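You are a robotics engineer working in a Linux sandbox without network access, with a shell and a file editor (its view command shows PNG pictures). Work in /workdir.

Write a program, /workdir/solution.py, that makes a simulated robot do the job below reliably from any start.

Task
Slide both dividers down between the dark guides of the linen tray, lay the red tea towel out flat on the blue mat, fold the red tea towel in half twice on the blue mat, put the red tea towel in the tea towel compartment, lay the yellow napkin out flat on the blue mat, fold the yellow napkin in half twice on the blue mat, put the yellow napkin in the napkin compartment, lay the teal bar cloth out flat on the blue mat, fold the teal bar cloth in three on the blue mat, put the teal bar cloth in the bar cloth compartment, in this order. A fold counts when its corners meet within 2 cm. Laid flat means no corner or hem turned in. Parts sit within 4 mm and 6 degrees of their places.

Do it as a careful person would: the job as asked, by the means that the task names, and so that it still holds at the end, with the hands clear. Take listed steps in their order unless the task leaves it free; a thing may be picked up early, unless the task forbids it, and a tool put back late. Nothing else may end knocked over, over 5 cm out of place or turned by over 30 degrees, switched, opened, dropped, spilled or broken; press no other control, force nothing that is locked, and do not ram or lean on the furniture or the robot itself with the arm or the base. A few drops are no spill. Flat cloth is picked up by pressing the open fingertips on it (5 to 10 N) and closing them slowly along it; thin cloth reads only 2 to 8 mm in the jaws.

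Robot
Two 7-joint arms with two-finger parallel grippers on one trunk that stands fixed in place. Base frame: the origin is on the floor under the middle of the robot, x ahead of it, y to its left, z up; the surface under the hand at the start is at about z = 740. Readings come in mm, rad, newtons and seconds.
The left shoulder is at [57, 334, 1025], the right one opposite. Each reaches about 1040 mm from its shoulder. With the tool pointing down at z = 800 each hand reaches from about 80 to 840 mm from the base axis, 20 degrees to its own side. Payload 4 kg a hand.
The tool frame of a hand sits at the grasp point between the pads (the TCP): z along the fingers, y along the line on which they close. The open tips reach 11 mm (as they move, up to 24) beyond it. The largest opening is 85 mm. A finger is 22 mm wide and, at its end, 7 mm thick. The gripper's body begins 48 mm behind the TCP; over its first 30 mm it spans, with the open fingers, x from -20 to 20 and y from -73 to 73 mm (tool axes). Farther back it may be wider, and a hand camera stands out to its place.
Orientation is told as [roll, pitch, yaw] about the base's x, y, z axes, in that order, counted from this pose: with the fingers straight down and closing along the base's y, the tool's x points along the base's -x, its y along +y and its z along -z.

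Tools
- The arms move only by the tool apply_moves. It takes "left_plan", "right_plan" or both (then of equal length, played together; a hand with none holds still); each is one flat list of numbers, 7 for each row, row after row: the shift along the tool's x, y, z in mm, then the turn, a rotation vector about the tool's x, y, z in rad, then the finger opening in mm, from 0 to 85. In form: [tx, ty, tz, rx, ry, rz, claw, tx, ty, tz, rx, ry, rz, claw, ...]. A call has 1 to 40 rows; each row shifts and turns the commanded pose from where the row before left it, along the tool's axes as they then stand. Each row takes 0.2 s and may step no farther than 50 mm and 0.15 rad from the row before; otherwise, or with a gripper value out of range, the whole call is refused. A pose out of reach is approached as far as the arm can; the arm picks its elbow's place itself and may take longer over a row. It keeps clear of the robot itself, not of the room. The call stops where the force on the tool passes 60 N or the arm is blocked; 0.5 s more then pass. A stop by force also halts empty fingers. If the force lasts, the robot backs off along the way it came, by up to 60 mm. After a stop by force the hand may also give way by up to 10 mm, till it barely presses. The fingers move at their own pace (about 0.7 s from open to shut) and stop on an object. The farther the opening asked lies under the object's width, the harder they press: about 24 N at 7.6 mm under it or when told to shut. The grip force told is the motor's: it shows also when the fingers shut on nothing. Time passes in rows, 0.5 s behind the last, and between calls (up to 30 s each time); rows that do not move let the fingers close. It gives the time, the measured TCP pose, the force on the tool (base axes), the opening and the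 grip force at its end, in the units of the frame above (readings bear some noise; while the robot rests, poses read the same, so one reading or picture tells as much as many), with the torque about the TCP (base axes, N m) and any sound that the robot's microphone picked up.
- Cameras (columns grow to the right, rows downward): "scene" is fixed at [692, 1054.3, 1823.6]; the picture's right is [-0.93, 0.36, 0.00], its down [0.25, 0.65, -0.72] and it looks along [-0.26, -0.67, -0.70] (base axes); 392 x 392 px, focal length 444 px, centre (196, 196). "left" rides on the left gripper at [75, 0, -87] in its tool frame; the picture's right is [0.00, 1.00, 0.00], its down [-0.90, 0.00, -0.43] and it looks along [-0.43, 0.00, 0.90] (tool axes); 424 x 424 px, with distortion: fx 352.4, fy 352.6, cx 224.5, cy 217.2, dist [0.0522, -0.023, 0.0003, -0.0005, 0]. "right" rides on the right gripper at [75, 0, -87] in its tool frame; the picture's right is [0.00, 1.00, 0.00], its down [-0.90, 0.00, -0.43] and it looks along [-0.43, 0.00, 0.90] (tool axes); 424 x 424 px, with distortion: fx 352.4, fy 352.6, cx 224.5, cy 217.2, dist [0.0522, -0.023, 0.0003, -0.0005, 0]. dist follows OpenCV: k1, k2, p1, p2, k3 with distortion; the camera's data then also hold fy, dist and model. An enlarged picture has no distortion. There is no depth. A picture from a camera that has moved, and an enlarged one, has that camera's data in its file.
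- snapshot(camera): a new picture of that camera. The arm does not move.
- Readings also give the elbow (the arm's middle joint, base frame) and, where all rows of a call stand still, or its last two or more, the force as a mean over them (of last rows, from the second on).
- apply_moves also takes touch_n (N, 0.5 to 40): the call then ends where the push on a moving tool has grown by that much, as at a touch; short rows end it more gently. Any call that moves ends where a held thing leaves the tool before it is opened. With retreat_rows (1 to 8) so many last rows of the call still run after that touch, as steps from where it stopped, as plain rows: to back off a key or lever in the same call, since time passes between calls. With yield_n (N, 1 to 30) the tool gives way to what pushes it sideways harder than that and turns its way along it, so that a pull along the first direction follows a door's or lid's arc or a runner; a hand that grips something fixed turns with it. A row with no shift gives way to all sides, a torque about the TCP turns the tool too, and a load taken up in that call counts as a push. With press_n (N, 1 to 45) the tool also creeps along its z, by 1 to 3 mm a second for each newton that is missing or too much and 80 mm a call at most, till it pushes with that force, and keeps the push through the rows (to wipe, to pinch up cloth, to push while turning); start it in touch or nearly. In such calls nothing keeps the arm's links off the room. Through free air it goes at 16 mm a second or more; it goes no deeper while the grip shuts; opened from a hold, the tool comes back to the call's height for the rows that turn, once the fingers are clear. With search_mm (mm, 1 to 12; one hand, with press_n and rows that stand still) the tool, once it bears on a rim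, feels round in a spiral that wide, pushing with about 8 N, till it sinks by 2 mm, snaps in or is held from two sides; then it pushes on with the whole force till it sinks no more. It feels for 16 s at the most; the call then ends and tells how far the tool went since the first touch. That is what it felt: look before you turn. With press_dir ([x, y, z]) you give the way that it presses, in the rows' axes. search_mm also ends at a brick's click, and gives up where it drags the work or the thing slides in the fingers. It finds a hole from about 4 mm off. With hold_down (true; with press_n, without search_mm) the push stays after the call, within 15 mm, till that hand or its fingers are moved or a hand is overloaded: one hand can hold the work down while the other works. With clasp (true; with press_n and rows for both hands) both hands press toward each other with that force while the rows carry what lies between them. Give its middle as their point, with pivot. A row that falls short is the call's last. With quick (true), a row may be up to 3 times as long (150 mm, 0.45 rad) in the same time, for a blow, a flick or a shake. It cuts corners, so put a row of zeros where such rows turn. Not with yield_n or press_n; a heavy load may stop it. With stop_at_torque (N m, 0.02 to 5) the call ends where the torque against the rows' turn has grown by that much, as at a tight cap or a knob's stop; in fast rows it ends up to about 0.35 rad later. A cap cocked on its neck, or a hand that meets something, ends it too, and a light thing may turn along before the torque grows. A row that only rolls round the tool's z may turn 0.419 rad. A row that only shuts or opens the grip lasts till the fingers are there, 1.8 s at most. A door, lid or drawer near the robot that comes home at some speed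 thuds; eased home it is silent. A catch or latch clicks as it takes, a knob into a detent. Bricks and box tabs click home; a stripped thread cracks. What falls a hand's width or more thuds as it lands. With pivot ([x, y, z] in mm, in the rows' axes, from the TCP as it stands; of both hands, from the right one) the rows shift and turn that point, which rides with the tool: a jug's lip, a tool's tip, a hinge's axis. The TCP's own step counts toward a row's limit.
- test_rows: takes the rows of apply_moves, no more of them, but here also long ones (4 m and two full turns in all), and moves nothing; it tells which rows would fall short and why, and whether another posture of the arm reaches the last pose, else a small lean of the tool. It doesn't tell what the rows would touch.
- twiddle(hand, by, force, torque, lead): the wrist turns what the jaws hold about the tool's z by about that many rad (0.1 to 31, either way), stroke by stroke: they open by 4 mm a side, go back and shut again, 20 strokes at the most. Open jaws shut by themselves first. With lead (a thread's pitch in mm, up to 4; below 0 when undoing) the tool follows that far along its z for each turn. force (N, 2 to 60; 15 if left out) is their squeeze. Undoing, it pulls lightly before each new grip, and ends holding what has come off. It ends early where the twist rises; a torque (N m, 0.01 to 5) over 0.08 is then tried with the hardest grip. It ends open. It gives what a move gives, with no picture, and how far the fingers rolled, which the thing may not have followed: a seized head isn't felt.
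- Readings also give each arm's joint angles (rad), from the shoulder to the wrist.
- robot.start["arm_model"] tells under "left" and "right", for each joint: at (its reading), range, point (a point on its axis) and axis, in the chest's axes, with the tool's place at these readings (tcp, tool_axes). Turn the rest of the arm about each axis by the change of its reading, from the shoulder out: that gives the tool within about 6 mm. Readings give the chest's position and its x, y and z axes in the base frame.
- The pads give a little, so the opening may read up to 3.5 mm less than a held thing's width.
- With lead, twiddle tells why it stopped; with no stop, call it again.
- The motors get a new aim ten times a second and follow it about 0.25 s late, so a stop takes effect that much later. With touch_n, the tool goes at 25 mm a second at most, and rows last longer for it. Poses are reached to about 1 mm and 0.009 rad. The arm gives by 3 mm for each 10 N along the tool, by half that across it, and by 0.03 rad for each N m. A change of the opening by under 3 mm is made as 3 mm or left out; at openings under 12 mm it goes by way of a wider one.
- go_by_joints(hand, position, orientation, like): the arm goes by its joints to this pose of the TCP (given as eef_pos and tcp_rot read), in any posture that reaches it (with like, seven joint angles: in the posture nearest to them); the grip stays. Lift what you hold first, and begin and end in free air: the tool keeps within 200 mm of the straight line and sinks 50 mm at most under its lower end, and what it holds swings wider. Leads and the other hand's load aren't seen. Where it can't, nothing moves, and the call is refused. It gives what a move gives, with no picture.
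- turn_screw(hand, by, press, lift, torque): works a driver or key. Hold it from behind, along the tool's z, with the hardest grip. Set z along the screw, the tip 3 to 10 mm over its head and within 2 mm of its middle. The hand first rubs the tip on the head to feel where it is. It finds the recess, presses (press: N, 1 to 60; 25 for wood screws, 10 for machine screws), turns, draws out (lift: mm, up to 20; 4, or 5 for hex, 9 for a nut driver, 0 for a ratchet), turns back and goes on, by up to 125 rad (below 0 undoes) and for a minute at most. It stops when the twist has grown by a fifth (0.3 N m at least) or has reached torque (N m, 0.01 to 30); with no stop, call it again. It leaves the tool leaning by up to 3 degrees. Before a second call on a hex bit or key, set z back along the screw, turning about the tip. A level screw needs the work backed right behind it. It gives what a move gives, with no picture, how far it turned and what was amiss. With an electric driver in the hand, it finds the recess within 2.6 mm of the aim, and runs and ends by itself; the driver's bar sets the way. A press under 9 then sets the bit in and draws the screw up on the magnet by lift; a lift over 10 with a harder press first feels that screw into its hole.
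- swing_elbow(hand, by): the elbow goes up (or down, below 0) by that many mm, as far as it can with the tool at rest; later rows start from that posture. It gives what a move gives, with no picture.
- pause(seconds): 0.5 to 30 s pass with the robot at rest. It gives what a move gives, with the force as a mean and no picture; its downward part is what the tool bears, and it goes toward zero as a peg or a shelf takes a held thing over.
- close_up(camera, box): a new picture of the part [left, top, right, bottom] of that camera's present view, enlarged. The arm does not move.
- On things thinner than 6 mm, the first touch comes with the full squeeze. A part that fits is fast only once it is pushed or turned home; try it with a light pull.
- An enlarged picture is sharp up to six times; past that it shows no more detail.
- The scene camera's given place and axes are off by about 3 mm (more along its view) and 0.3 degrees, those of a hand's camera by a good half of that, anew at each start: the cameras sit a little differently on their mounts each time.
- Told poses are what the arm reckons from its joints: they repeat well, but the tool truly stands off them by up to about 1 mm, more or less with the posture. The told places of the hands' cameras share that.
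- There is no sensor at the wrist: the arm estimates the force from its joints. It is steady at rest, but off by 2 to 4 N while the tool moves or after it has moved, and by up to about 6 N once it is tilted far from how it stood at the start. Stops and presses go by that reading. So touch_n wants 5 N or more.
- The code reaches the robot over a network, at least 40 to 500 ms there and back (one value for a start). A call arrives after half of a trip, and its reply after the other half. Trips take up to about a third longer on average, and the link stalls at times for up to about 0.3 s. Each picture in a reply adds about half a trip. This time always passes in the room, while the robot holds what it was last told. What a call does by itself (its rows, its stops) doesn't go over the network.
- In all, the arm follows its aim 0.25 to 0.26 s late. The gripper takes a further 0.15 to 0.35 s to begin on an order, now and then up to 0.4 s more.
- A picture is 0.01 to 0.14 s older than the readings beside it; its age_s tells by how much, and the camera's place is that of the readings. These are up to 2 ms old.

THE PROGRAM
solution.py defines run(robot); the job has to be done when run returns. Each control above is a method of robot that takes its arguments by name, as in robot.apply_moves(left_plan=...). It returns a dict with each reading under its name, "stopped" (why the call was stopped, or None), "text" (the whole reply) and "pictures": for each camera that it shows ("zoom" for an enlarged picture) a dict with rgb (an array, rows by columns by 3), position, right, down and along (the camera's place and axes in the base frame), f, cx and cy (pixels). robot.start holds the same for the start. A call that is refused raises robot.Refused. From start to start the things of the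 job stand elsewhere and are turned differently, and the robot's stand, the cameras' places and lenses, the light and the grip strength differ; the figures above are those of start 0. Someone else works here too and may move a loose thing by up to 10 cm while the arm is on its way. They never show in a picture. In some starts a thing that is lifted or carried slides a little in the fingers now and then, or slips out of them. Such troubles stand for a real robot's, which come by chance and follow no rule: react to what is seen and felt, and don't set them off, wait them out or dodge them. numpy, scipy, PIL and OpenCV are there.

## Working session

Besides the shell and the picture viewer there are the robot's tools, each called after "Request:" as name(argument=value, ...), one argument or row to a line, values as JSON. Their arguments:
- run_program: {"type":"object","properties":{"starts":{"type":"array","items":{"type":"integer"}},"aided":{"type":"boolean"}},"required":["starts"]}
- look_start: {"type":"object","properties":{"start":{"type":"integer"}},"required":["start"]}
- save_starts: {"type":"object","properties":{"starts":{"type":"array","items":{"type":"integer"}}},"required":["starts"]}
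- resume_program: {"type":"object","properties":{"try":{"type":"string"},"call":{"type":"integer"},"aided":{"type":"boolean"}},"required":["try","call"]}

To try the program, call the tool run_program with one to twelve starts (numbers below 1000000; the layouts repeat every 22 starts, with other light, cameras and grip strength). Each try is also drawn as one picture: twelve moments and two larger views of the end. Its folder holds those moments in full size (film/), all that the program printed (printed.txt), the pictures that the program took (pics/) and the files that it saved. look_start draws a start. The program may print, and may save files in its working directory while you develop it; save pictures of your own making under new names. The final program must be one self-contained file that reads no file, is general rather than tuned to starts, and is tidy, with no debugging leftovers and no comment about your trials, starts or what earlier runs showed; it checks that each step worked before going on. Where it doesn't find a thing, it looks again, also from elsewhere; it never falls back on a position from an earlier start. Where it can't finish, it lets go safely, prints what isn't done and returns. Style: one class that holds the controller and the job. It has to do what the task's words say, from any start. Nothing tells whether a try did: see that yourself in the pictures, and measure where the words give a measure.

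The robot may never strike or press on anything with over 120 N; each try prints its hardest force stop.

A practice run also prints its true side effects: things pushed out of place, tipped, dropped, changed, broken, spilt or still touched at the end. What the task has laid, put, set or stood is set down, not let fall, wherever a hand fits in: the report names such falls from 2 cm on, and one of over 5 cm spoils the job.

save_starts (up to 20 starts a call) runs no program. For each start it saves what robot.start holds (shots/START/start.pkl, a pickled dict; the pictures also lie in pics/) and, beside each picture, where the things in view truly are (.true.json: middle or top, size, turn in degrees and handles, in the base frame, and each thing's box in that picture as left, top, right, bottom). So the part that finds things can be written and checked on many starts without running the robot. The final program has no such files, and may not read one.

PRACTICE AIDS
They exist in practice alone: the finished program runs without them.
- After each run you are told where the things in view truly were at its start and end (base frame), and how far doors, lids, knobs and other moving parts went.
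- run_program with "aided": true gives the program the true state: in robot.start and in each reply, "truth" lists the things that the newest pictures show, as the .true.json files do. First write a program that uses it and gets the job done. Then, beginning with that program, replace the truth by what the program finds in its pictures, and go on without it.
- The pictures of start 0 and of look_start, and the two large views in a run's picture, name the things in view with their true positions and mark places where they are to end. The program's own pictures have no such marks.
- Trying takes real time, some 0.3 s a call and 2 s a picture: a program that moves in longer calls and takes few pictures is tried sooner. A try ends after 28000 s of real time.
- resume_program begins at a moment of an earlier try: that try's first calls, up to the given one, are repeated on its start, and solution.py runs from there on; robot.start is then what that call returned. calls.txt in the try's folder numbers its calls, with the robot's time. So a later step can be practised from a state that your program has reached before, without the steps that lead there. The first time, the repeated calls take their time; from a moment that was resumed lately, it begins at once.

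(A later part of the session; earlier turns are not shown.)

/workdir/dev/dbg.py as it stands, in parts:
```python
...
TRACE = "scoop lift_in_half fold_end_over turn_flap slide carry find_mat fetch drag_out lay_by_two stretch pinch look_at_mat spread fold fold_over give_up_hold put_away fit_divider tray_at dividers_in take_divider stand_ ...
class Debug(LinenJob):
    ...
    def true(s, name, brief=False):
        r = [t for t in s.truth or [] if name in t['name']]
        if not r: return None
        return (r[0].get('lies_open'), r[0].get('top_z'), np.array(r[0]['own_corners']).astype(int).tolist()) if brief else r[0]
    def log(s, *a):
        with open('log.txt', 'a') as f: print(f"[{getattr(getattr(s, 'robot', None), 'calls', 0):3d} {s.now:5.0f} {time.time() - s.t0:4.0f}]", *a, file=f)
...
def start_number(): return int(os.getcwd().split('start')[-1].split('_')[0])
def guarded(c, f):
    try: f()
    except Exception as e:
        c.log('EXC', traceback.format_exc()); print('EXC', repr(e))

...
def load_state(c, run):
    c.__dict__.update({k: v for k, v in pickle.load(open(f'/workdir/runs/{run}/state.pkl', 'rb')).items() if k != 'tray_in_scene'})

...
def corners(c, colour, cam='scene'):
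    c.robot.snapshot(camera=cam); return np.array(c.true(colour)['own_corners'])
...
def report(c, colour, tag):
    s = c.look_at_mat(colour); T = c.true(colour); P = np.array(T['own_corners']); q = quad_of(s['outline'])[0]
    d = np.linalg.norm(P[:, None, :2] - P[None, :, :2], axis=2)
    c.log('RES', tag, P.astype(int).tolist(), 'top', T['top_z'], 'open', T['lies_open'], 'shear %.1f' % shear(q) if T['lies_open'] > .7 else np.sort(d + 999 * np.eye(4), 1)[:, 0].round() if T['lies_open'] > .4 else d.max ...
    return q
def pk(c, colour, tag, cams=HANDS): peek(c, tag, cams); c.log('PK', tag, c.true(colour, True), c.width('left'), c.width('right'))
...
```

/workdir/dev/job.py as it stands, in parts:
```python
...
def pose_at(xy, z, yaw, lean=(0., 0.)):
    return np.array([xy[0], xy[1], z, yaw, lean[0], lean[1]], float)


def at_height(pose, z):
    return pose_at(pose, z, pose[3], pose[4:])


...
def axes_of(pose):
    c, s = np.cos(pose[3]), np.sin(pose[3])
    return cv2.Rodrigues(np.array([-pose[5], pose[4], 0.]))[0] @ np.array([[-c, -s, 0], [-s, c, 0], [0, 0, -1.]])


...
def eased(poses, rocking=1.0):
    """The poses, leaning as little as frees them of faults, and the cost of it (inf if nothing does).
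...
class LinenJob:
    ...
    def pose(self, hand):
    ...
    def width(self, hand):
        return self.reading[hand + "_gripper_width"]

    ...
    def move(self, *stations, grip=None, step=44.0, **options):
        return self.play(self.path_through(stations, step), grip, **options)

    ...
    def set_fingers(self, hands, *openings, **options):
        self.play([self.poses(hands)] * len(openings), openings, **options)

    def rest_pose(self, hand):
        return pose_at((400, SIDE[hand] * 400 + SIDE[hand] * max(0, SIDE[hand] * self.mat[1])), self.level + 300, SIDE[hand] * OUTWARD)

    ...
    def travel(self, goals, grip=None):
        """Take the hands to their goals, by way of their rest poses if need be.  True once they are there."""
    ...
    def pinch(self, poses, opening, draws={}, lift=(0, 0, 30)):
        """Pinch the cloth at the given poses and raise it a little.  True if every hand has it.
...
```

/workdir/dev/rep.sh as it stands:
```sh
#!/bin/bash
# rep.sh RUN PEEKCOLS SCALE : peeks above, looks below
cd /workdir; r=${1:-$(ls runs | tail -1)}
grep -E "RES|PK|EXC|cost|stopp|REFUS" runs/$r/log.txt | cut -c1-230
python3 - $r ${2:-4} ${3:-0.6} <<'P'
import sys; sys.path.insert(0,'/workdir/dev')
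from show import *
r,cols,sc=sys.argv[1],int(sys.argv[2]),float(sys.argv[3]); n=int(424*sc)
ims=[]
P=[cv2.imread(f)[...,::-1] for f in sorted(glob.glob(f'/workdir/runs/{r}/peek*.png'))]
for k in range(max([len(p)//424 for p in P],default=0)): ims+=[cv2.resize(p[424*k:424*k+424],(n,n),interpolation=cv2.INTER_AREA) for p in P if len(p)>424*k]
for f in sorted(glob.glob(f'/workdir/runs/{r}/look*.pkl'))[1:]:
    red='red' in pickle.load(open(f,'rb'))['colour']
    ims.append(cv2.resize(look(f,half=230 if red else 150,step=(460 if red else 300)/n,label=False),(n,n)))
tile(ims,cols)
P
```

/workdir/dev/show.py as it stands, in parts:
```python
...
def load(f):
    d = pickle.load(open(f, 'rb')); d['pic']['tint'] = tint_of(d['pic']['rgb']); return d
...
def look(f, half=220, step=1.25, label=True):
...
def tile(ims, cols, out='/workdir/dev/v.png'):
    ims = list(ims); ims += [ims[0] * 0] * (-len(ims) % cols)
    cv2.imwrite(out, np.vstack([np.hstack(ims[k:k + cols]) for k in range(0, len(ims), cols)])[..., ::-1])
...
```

```bash
cd /workdir; dev/rep.sh "" 5 0.75
```

```text
[  3   196    3] RES 1 [[299, 27, 747], [302, 32, 748], [302, 446, 745], [290, 440, 752]] top 761.0 open 0.5 [ 6.  6. 13. 13.]
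[ 12   214   32] PK fold_ in (0.44, 788.0, [[310, 39, 748], [312, 44, 748], [293, 444, 747], [291, 437, 753]]) 52.4 2.3
[ 18   229   76] PK fold_ end (0.25, 775.0, [[308, 31, 743], [310, 38, 743], [296, 38, 769], [320, 51, 748]]) 2.3 40.3
[ 23   236   85] RES 2 [[308, 31, 743], [310, 38, 743], [295, 35, 751], [313, 53, 747]] top 766.0 open 0.25 25.0
[ 32   256  108] RES slid [[306, 100, 743], [309, 107, 743], [292, 109, 749], [310, 122, 747]] top 766.0 open 0.26 22.0
[ 40   271  133] PK carry lift (0.23, 800.0, [[304, 93, 743], [305, 100, 743], [291, 101, 747], [306, 115, 746]]) 6.5 56.3
[ 42   274  141] PK carry in (0.23, 804.0, [[303, 95, 747], [302, 102, 747], [288, 103, 754], [305, 117, 749]]) 6.5 56.3
[ 47   283  169] PK carry held (0.25, 769.0, [[308, 92, 762], [307, 102, 757], [296, 103, 767], [311, 114, 757]]) 46.1 4.3
[ 47   283  169] cost 0.0 [array([342.32, 165.95, 832.92,  -3.14,   0.01,  -1.  ]), array([341.76, 238.68, 989.84,  -3.14,   0.01,  -0.7 ]), array([ 654.83, -105.4 ,  989.84,   -3.15,    0.  ,   -0.7 ]), array([ 654.83, -112.4 ,  
[ 49   289  190] PK carry hang (0.08, 1015.0, [[620, -137, 1013], [619, -129, 1005], [608, -124, 1014], [623, -118, 1001]]) 46.1 4.3
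[ 51   294  206] PK carry end (0.24, 793.0, [[619, -290, 791], [618, -283, 782], [607, -277, 791], [622, -274, 777]]) 46.1 4.3
[ 55   300  216] PK view (0.26, 768.0, [[618, -309, 749], [615, -300, 750], [606, -298, 754], [622, -288, 753]]) 46.1 85.1
[ 55   300  216] RES put [[618, -309, 749], [615, -300, 750], [606, -298, 754], [622, -288, 753]] 21.0 22.0
```

View /workdir/dev/v.png

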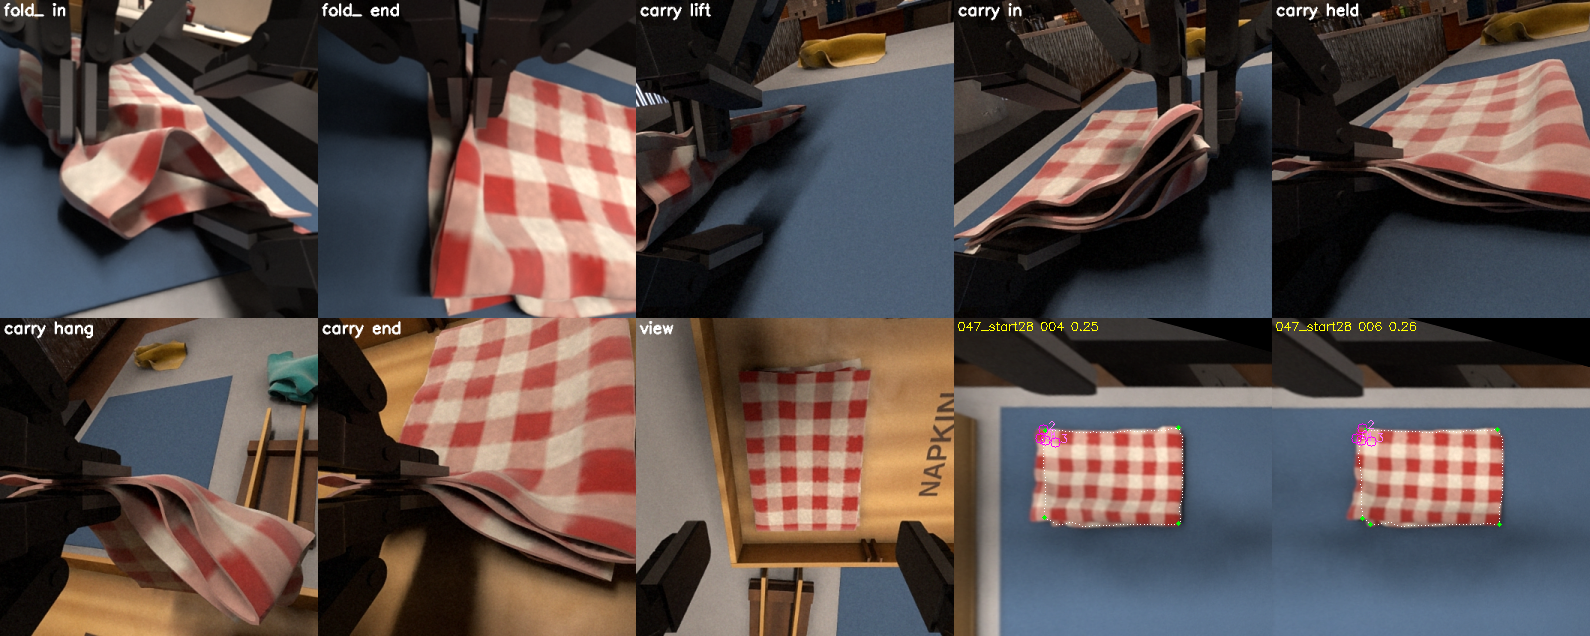

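```bash
cd /workdir
python3 - <<'P'
import sys; sys.path.insert(0,'/workdir/dev')
from show import *
ims=[]
for n in (27,30,32,33,26):
    fs=sorted(glob.glob(f'/workdir/runs/043_start{n}/look*.pkl'))[:8]
    row=[]
    for f in fs:
        red='red' in pickle.load(open(f,'rb'))['colour']
        row.append(cv2.resize(look(f,half=240 if red else 190,step=(480 if red else 380)/245,label=False),(245,245)))
    ims+=row+[row[0]*0]*(8-len(row))
tile(ims,8)
P
for n in 27 30 32 33 26; do echo == $n; grep -E "> (lay_by_two|drag_out|give_up)|< (pinch False|lay_by_two False)|out of reach|stopped" runs/043_start$n/log.txt | sed -E 's/^\[ *([0-9]+).*(> lay_by_two).*\} ([0-9]+ .*)/\1 lay \3/; s/^\[ *([0-9]+).*> drag_out.*/\1 drag/; s/^\[ *([0-9]+).*((left|right) hand out of reach).*(row [0-9]+: .{30}).*/\1 \2 \4/; s/^\[ *([0-9]+).*(stopped.{50}).*/\1 \2/' | cut -c1-110 | tr '\n' ';'; echo; done
```

```text
== 27
22 drag;35 lay 30 None;[ 40   101  140] < pinch False;[ 40   101  140] > give_up_hold [left, right];[ 45   106  154] < lay_by_two False;48 lay 30 None;[ 53   126  183] < pinch False;[ 53   126  183] > give_up_hold [left, right];[ 58   132  194] < lay_by_two False;61 lay 30 None;67 stopped in row 1 (right hand): the held thing left the to;[ 67   160  235] < pinch False;[ 67   160  235] > give_up_hold [left, right];[ 72   165  246] < lay_by_two False;76 lay 30 None;89 lay 30 None;101 lay 30 None;113 lay 30 None;118 stopped in row 1 (right hand): the held thing left the to;[118   301  553] < pinch False;[118   301  553] > give_up_hold [left, right];[123   307  565] < lay_by_two False;126 lay 30 None;
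== 30
22 drag;35 lay 30 None;47 lay 32 494.24;54 left hand out of reach row 11: joint 4 at its end (1 is at th;55 left hand out of reach row 2: joint 4 at its end (1 is at th;56 left hand out of reach row 2: joint 4 at its end (1 is at th;62 lay 30 None;69 left hand out of reach row 8: the arm would meet the other a;[ 69   206  438] > give_up_hold [left, right];[ 72   213  456] < lay_by_two False;75 lay 30 None;87 lay 30 None;94 left hand out of reach row 8: the arm would meet the other a;[ 94   268  589] > give_up_hold [left, right];[ 97   275  609] < lay_by_two False;100 lay 30 None;101 left hand out of reach row 9: the arm would meet the other a;107 left hand out of reach row 4: the arm would meet the other a;[107   300  660] > give_up_hold [left, right];[110   306  682] < lay_by_two False;113 lay 30 None;123 right hand out of reach row 3: joint 3, 7 at its end (1 is at;126 lay 30 None;
== 32
22 drag;35 lay 32 494.24;42 right hand out of reach row 9: joint 4 at its end (1 is at th;43 right hand out of reach row 2: joint 4 at its end (1 is at th;44 right hand out of reach row 2: joint 4 at its end (1 is at th;50 lay 30 None;62 drag;75 lay 30 None;87 lay 30 None;99 lay 30 None;111 lay 30 None;123 lay 30 None;
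== 33
22 drag;35 lay 32 388.91;[ 40    86  115] < pinch False;[ 40    86  115] > give_up_hold [left, right];[ 45    93  129] < lay_by_two False;48 lay 32 388.91;55 stopped in row 5 (left hand): the force on the tool chang;56 stopped in row 10 (left hand): the force on the tool chan;57 stopped in row 4 (left hand): the force on the tool chang;63 lay 30 None;75 lay 30 None;87 lay 30 None;99 lay 30 None;111 lay 30 None;123 lay 30 None;
== 26
24 drag;28 stopped in row 6 (left hand): the force on the tool chang;37 lay 30 None;49 lay 30 None;54 stopped in row 1 (left hand): the held thing left the too;[ 54   130  212] < pinch False;[ 54   130  212] > give_up_hold [left, right];[ 59   136  223] < lay_by_two False;62 lay 30 None;[ 67   155  262] < pinch False;[ 67   155  262] > give_up_hold [left, right];[ 72   161  272] < lay_by_two False;75 lay 30 None;[ 80   185  319] < pinch False;[ 80   185  319] > give_up_hold [left, right];[ 85   190  332] < lay_by_two False;88 lay 30 None;[ 93   214  378] < pinch False;[ 93   214  378] > give_up_hold [left, right];[ 98   220  390] < lay_by_two False;101 lay 30 None;[106   240  430] < pinch False;[106   240  430] > give_up_hold [left, right];[111   245  443] < lay_by_two False;114 lay 30 None;[119   270  492] < pinch False;[119   270  492] > give_up_hold [left, right];[124   277  510] < lay_by_two False;127 lay 30 None;132 stopped in row 1 (left hand): the held thing left the too;[132   302  557] < pinch False;[132   302  557] > give_up_hold [left, right];[137   308  572] < lay_by_two False;
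```

View /workdir/dev/v.png

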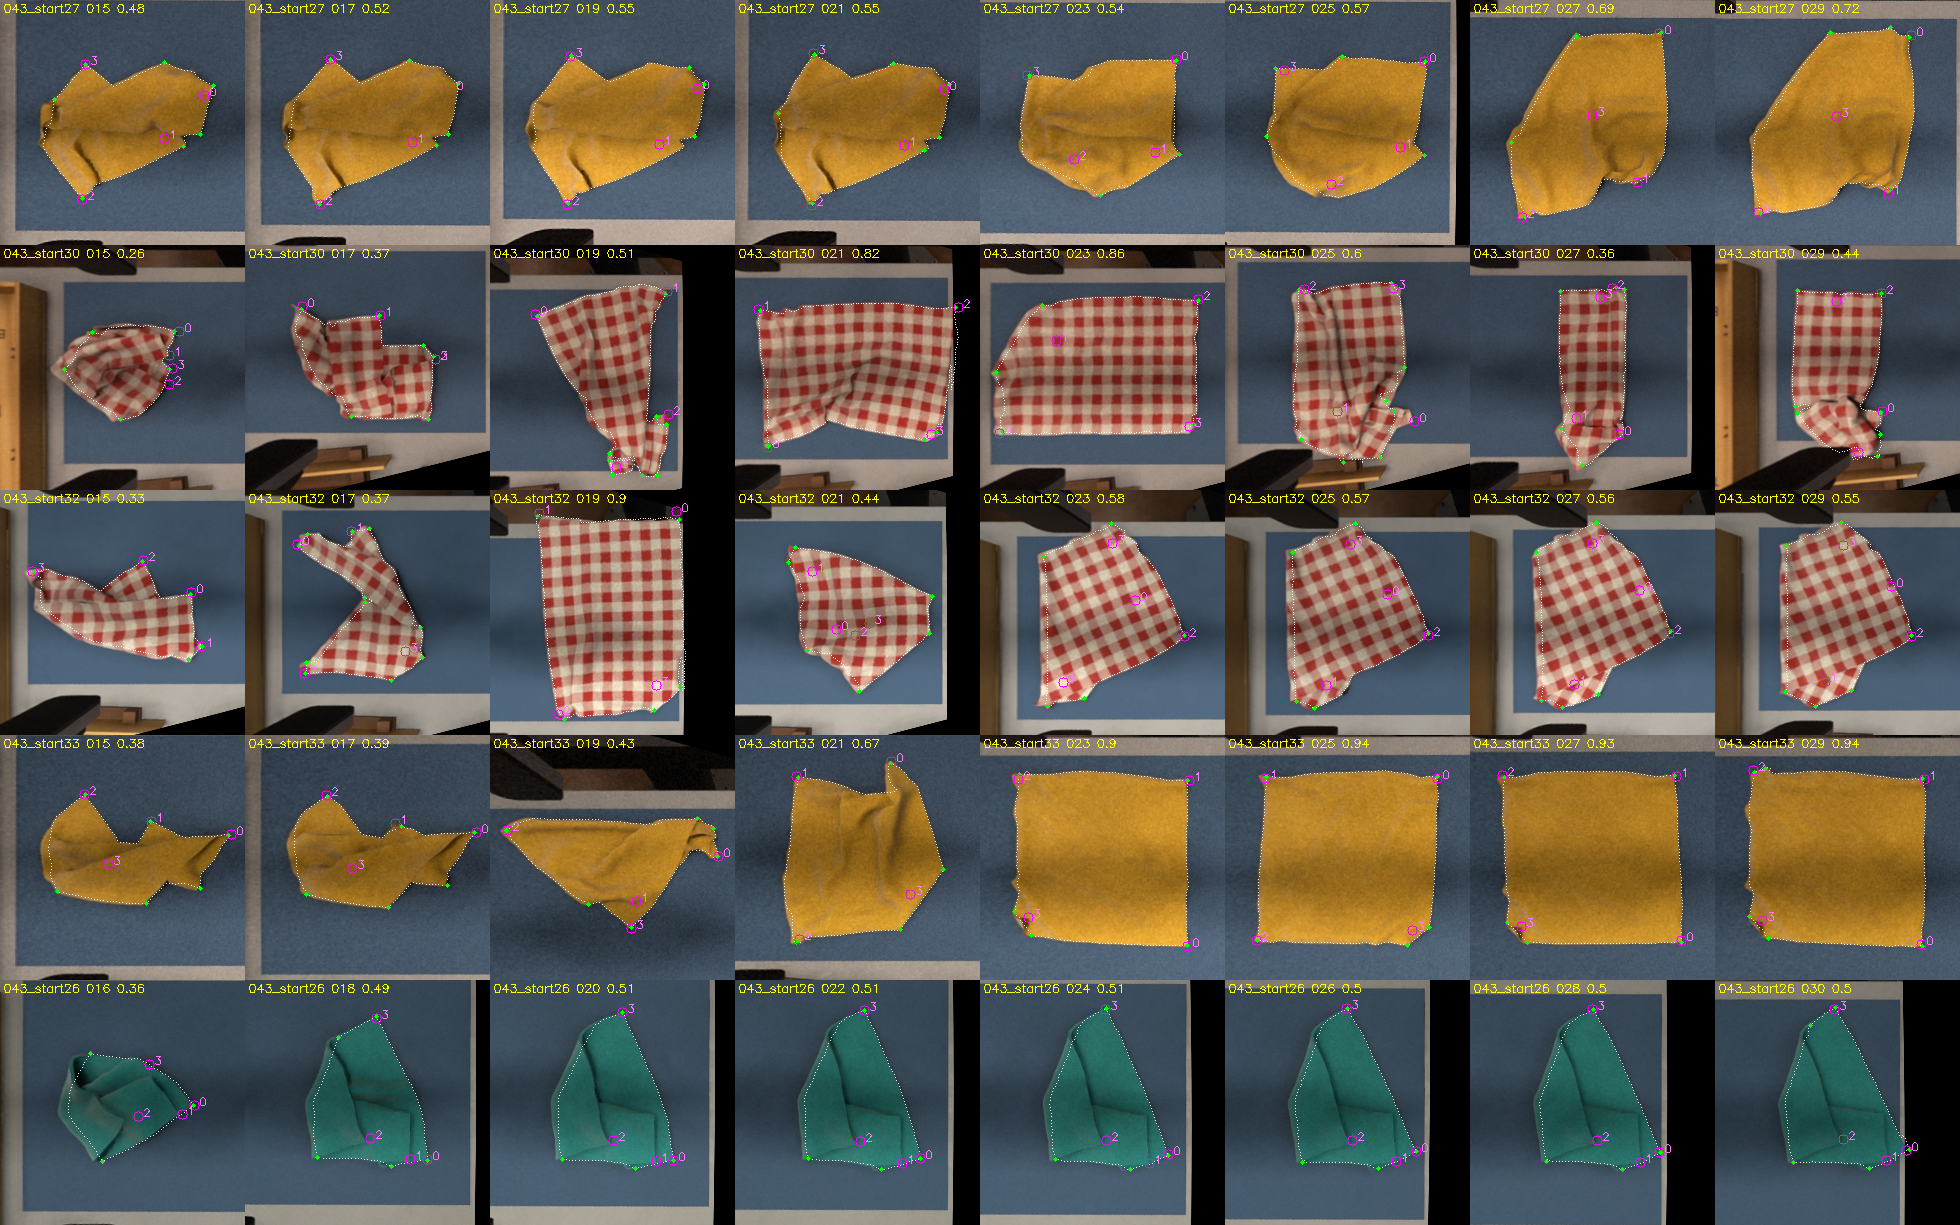

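```bash
cd /workdir; python3 - <<'P'
import sys; sys.path.insert(0,'/workdir/dev')
from show import *
ims=[]
for d in sorted(glob.glob('/workdir/runs/022_*'))+sorted(glob.glob('/workdir/runs/008_*')):
    fs=sorted(glob.glob(f'{d}/look*.pkl'))[:1]
    for f in fs:
        try:
            red='red' in pickle.load(open(f,'rb'))['colour']
            ims.append(cv2.resize(look(f,half=260 if red else 210,step=(520 if red else 420)/300,label=False),(300,300)))
        except Exception as e: print(f,e)
tile(ims,6)
P
```

```text
(no output)
```

View /workdir/dev/v.png

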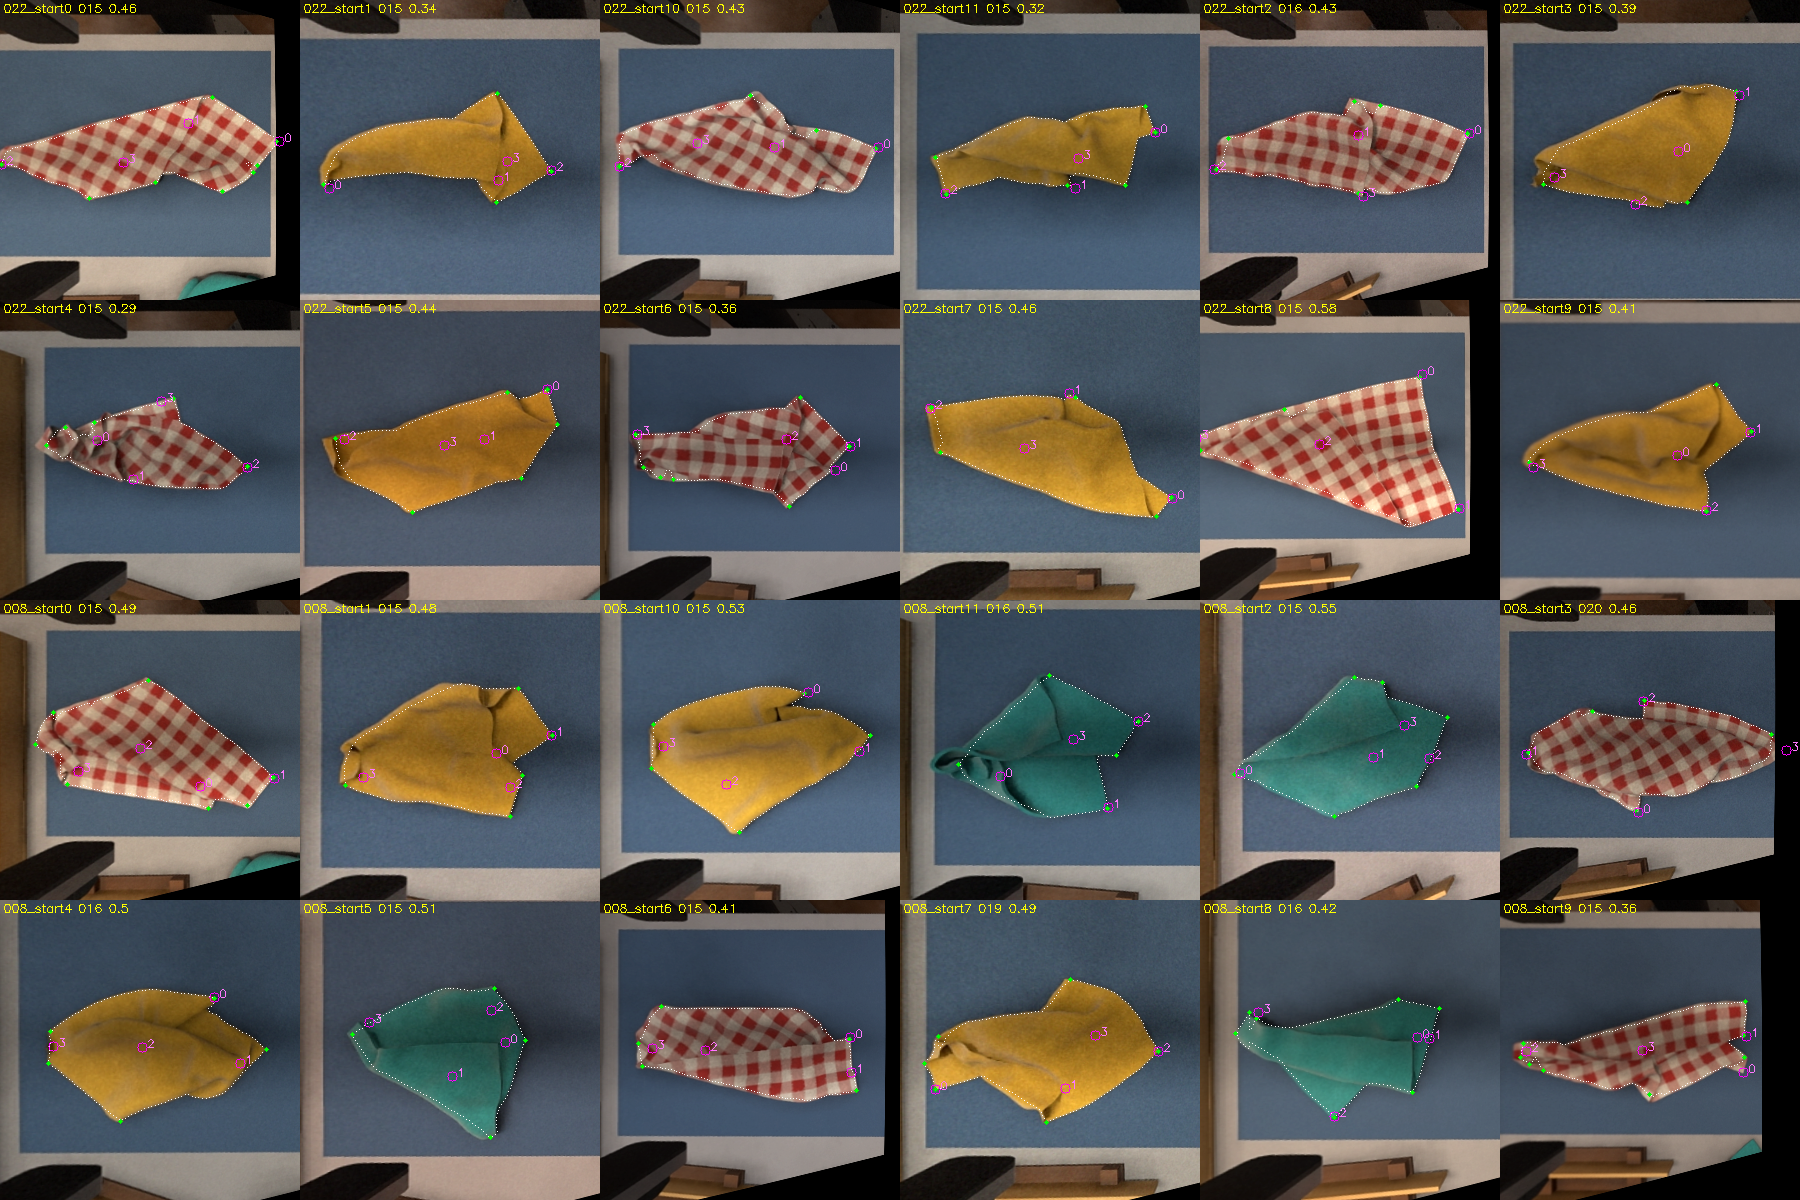

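```bash
cd /workdir
cat > solution.py <<'E'
import sys; sys.path.insert(0, '/workdir/dev')
from dbg import *
def local(c, colour, hand):
    P = np.array(c.true(colour)['own_corners']); p = c.pose(hand); L = (P - p[:3]) @ axes_of(p)
    return np.round(L[np.argsort(np.linalg.norm(L, axis=1))]).astype(int).tolist()
def run(robot):
    n = start_number(); c = Debug(robot); load_state(c, f'043_start{n}')
    colour = {25: 'yellow', 28: 'red', 29: 'teal'}[n]
    def go():
        q = report(c, colour, '0'); k = np.argmax(q @ [-1, 1]); spot = q[k] + [14, -15]
        c.travel({'left': c.rest_pose('left')})
        yaw = -1.5 * np.pi
        c.pinch(eased({'right': pose_at(spot, c.level, yaw)}, 20)[0], 30, {'right': X})
        top = pose_at((440, c.mat[1] - 10), c.level + 410, yaw, (0, -0.3)); c.move({'right': at_height(top, c.level + 250)}, {'right': top})
        def at(down, reach): return {'left': pose_at(top[:2] + [0, 15 - reach], top[2] - down, np.pi / 2, (0, 1.45))}
        c.move(at(150, -140), grip=60); pk(c, colour, 'hang', ['left']); c.log('RES hang', local(c, colour, 'right'))
        c.move({'left': pose_at(top[:2] + [-130, 130], top[2] - 200, np.pi / 2 + .78, (-1, 1))}); pk(c, colour, 'side', ['left'])
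        for gap, reach in ((8, 30), (25, 30), (8, 10)):
            c.move(at(200, -140), at(35, -60), grip=50); c.move(at(35, reach), step=20); c.set_fingers(['left'], gap); pk(c, colour, f'top {gap}', ['left'])
            for down in (130, 222):
                c.move(at(down, reach), step=12); pk(c, colour, f'{down}', ['left']); c.log('RES', gap, reach, down, local(c, colour, 'left'))
            c.set_fingers(['left'], 0); c.log('RES width', c.width('left')); c.set_fingers(['left'], 50); c.move(at(222, -100))
    guarded(c, go)
E
```

```text
(no output)
```

Request:
resume_program(
  try="043_start25",
  call=59,
  aided=true,
)

```text
start 25: the program ran to its end; ended at 245 s after 47 calls; force stops 0; side effects: table napkin is still touched; picture: runs/048_start25/film.png
truly, at the start (base frame, mm): bamboo divider middle [692.0, -176.0, 766.0], turned -81.0 degrees; bamboo divider middle [742.0, -168.0, 766.0], turned -81.0 degrees; red tea towel middle [682.0, 337.0, 759.0], its own corners [[765.0, 388.0, 741.0], [808.0, 345.0, 741.0], [750.0, 287.0, 741.0], [547.0, 354.0, 741.0]], 26% lying open; blue mat top [440.0, -90.0, 742.0], turned -90.0 degrees; tea towel compartment top [676.0, -510.0, 748.0], turned -90.0 degrees; yellow napkin middle [405.0, 322.0, 756.0], its own corners [[330.0, 390.0, 741.0], [383.0, 275.0, 743.0], [509.0, 236.0, 741.0], [401.0, 430.0, 742.0]], 36% lying open; napkin compartment top [495.0, -510.0, 748.0], turned -90.0 degrees; teal bar cloth middle [761.0, 68.0, 761.0], its own corners [[820.0, 80.0, 750.0], [759.0, -16.0, 745.0], [827.0, 65.0, 754.0], [681.0, 166.0, 743.0]], 25% lying open; bar cloth compartment top [344.0, -510.0, 748.0], turned -90.0 degrees; bamboo linen tray middle [525.0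, -510.0, 764.0], turned -90.0 degrees; divider rest middle [717.0, -172.0, 750.0], turned -81.0 degrees
truly, at the end (base frame, mm): bamboo divider middle [692.0, -176.0, 766.0], turned -81.0 degrees; bamboo divider middle [742.0, -168.0, 766.0], turned -81.0 degrees; red tea towel middle [682.0, 337.0, 759.0], its own corners [[765.0, 388.0, 741.0], [808.0, 345.0, 741.0], [750.0, 287.0, 741.0], [547.0, 354.0, 741.0]], 26% lying open; blue mat top [440.0, -90.0, 742.0], turned -90.0 degrees; tea towel compartment top [676.0, -510.0, 748.0], turned -90.0 degrees; yellow napkin middle [439.0, -115.0, 975.0], its own corners [[439.0, -82.0, 1156.0], [430.0, -191.0, 929.0], [441.0, -156.0, 802.0], [427.0, -24.0, 915.0]], 11% lying open; napkin compartment top [495.0, -510.0, 748.0], turned -90.0 degrees; teal bar cloth middle [761.0, 68.0, 761.0], its own corners [[820.0, 80.0, 750.0], [759.0, -16.0, 745.0], [827.0, 65.0, 754.0], [681.0, 166.0, 743.0]], 25% lying open; bar cloth compartment top [344.0, -510.0, 748.0], turned -90.0 degrees; divider rest middle [717.0, -172.0, 750.0], turned -81.0 degrees
```

```bash
cd /workdir; dev/rep.sh "" 6 0.7 | grep -v PK; grep -c "out of reach" runs/048*/log.txt
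```

```text
[  3   149    4] RES 0 [[293, 122, 744], [297, -152, 743], [557, -155, 743], [563, 112, 746]] top 751.0 open 0.97 shear -0.9
[ 12   174   46] RES hang [[-17, 1, 1], [155, 24, 186], [-4, 19, 247], [166, -19, 313]]
[ 20   194   91] RES 8 30 130 [[-82, 16, 87], [129, 0, -49], [-115, -3, -77], [-209, -6, 81]]
[ 22   197  102] RES 8 30 222 [[7, 13, 76], [-26, 4, -73], [-120, -6, 61], [220, 1, -59]]
[ 23   199  107] RES width 1.5
[ 31   211  142] RES 25 30 130 [[-77, 5, 99], [-115, -2, -73], [129, 0, -49], [-211, -12, 77]]
[ 33   214  152] RES 25 30 222 [[-26, -10, -72], [10, 0, 81], [-117, -9, 76], [221, 1, -59]]
[ 34   221  170] RES width 2.7
[ 42   232  204] RES 8 10 130 [[-115, 3, -58], [-84, 12, 102], [132, 0, -29], [-212, 4, 83]]
[ 44   235  213] RES 8 10 222 [[-24, -5, -67], [10, 7, 95], [-120, 1, 73], [223, 1, -39]]
[ 45   242  231] RES width 1.5
1
```

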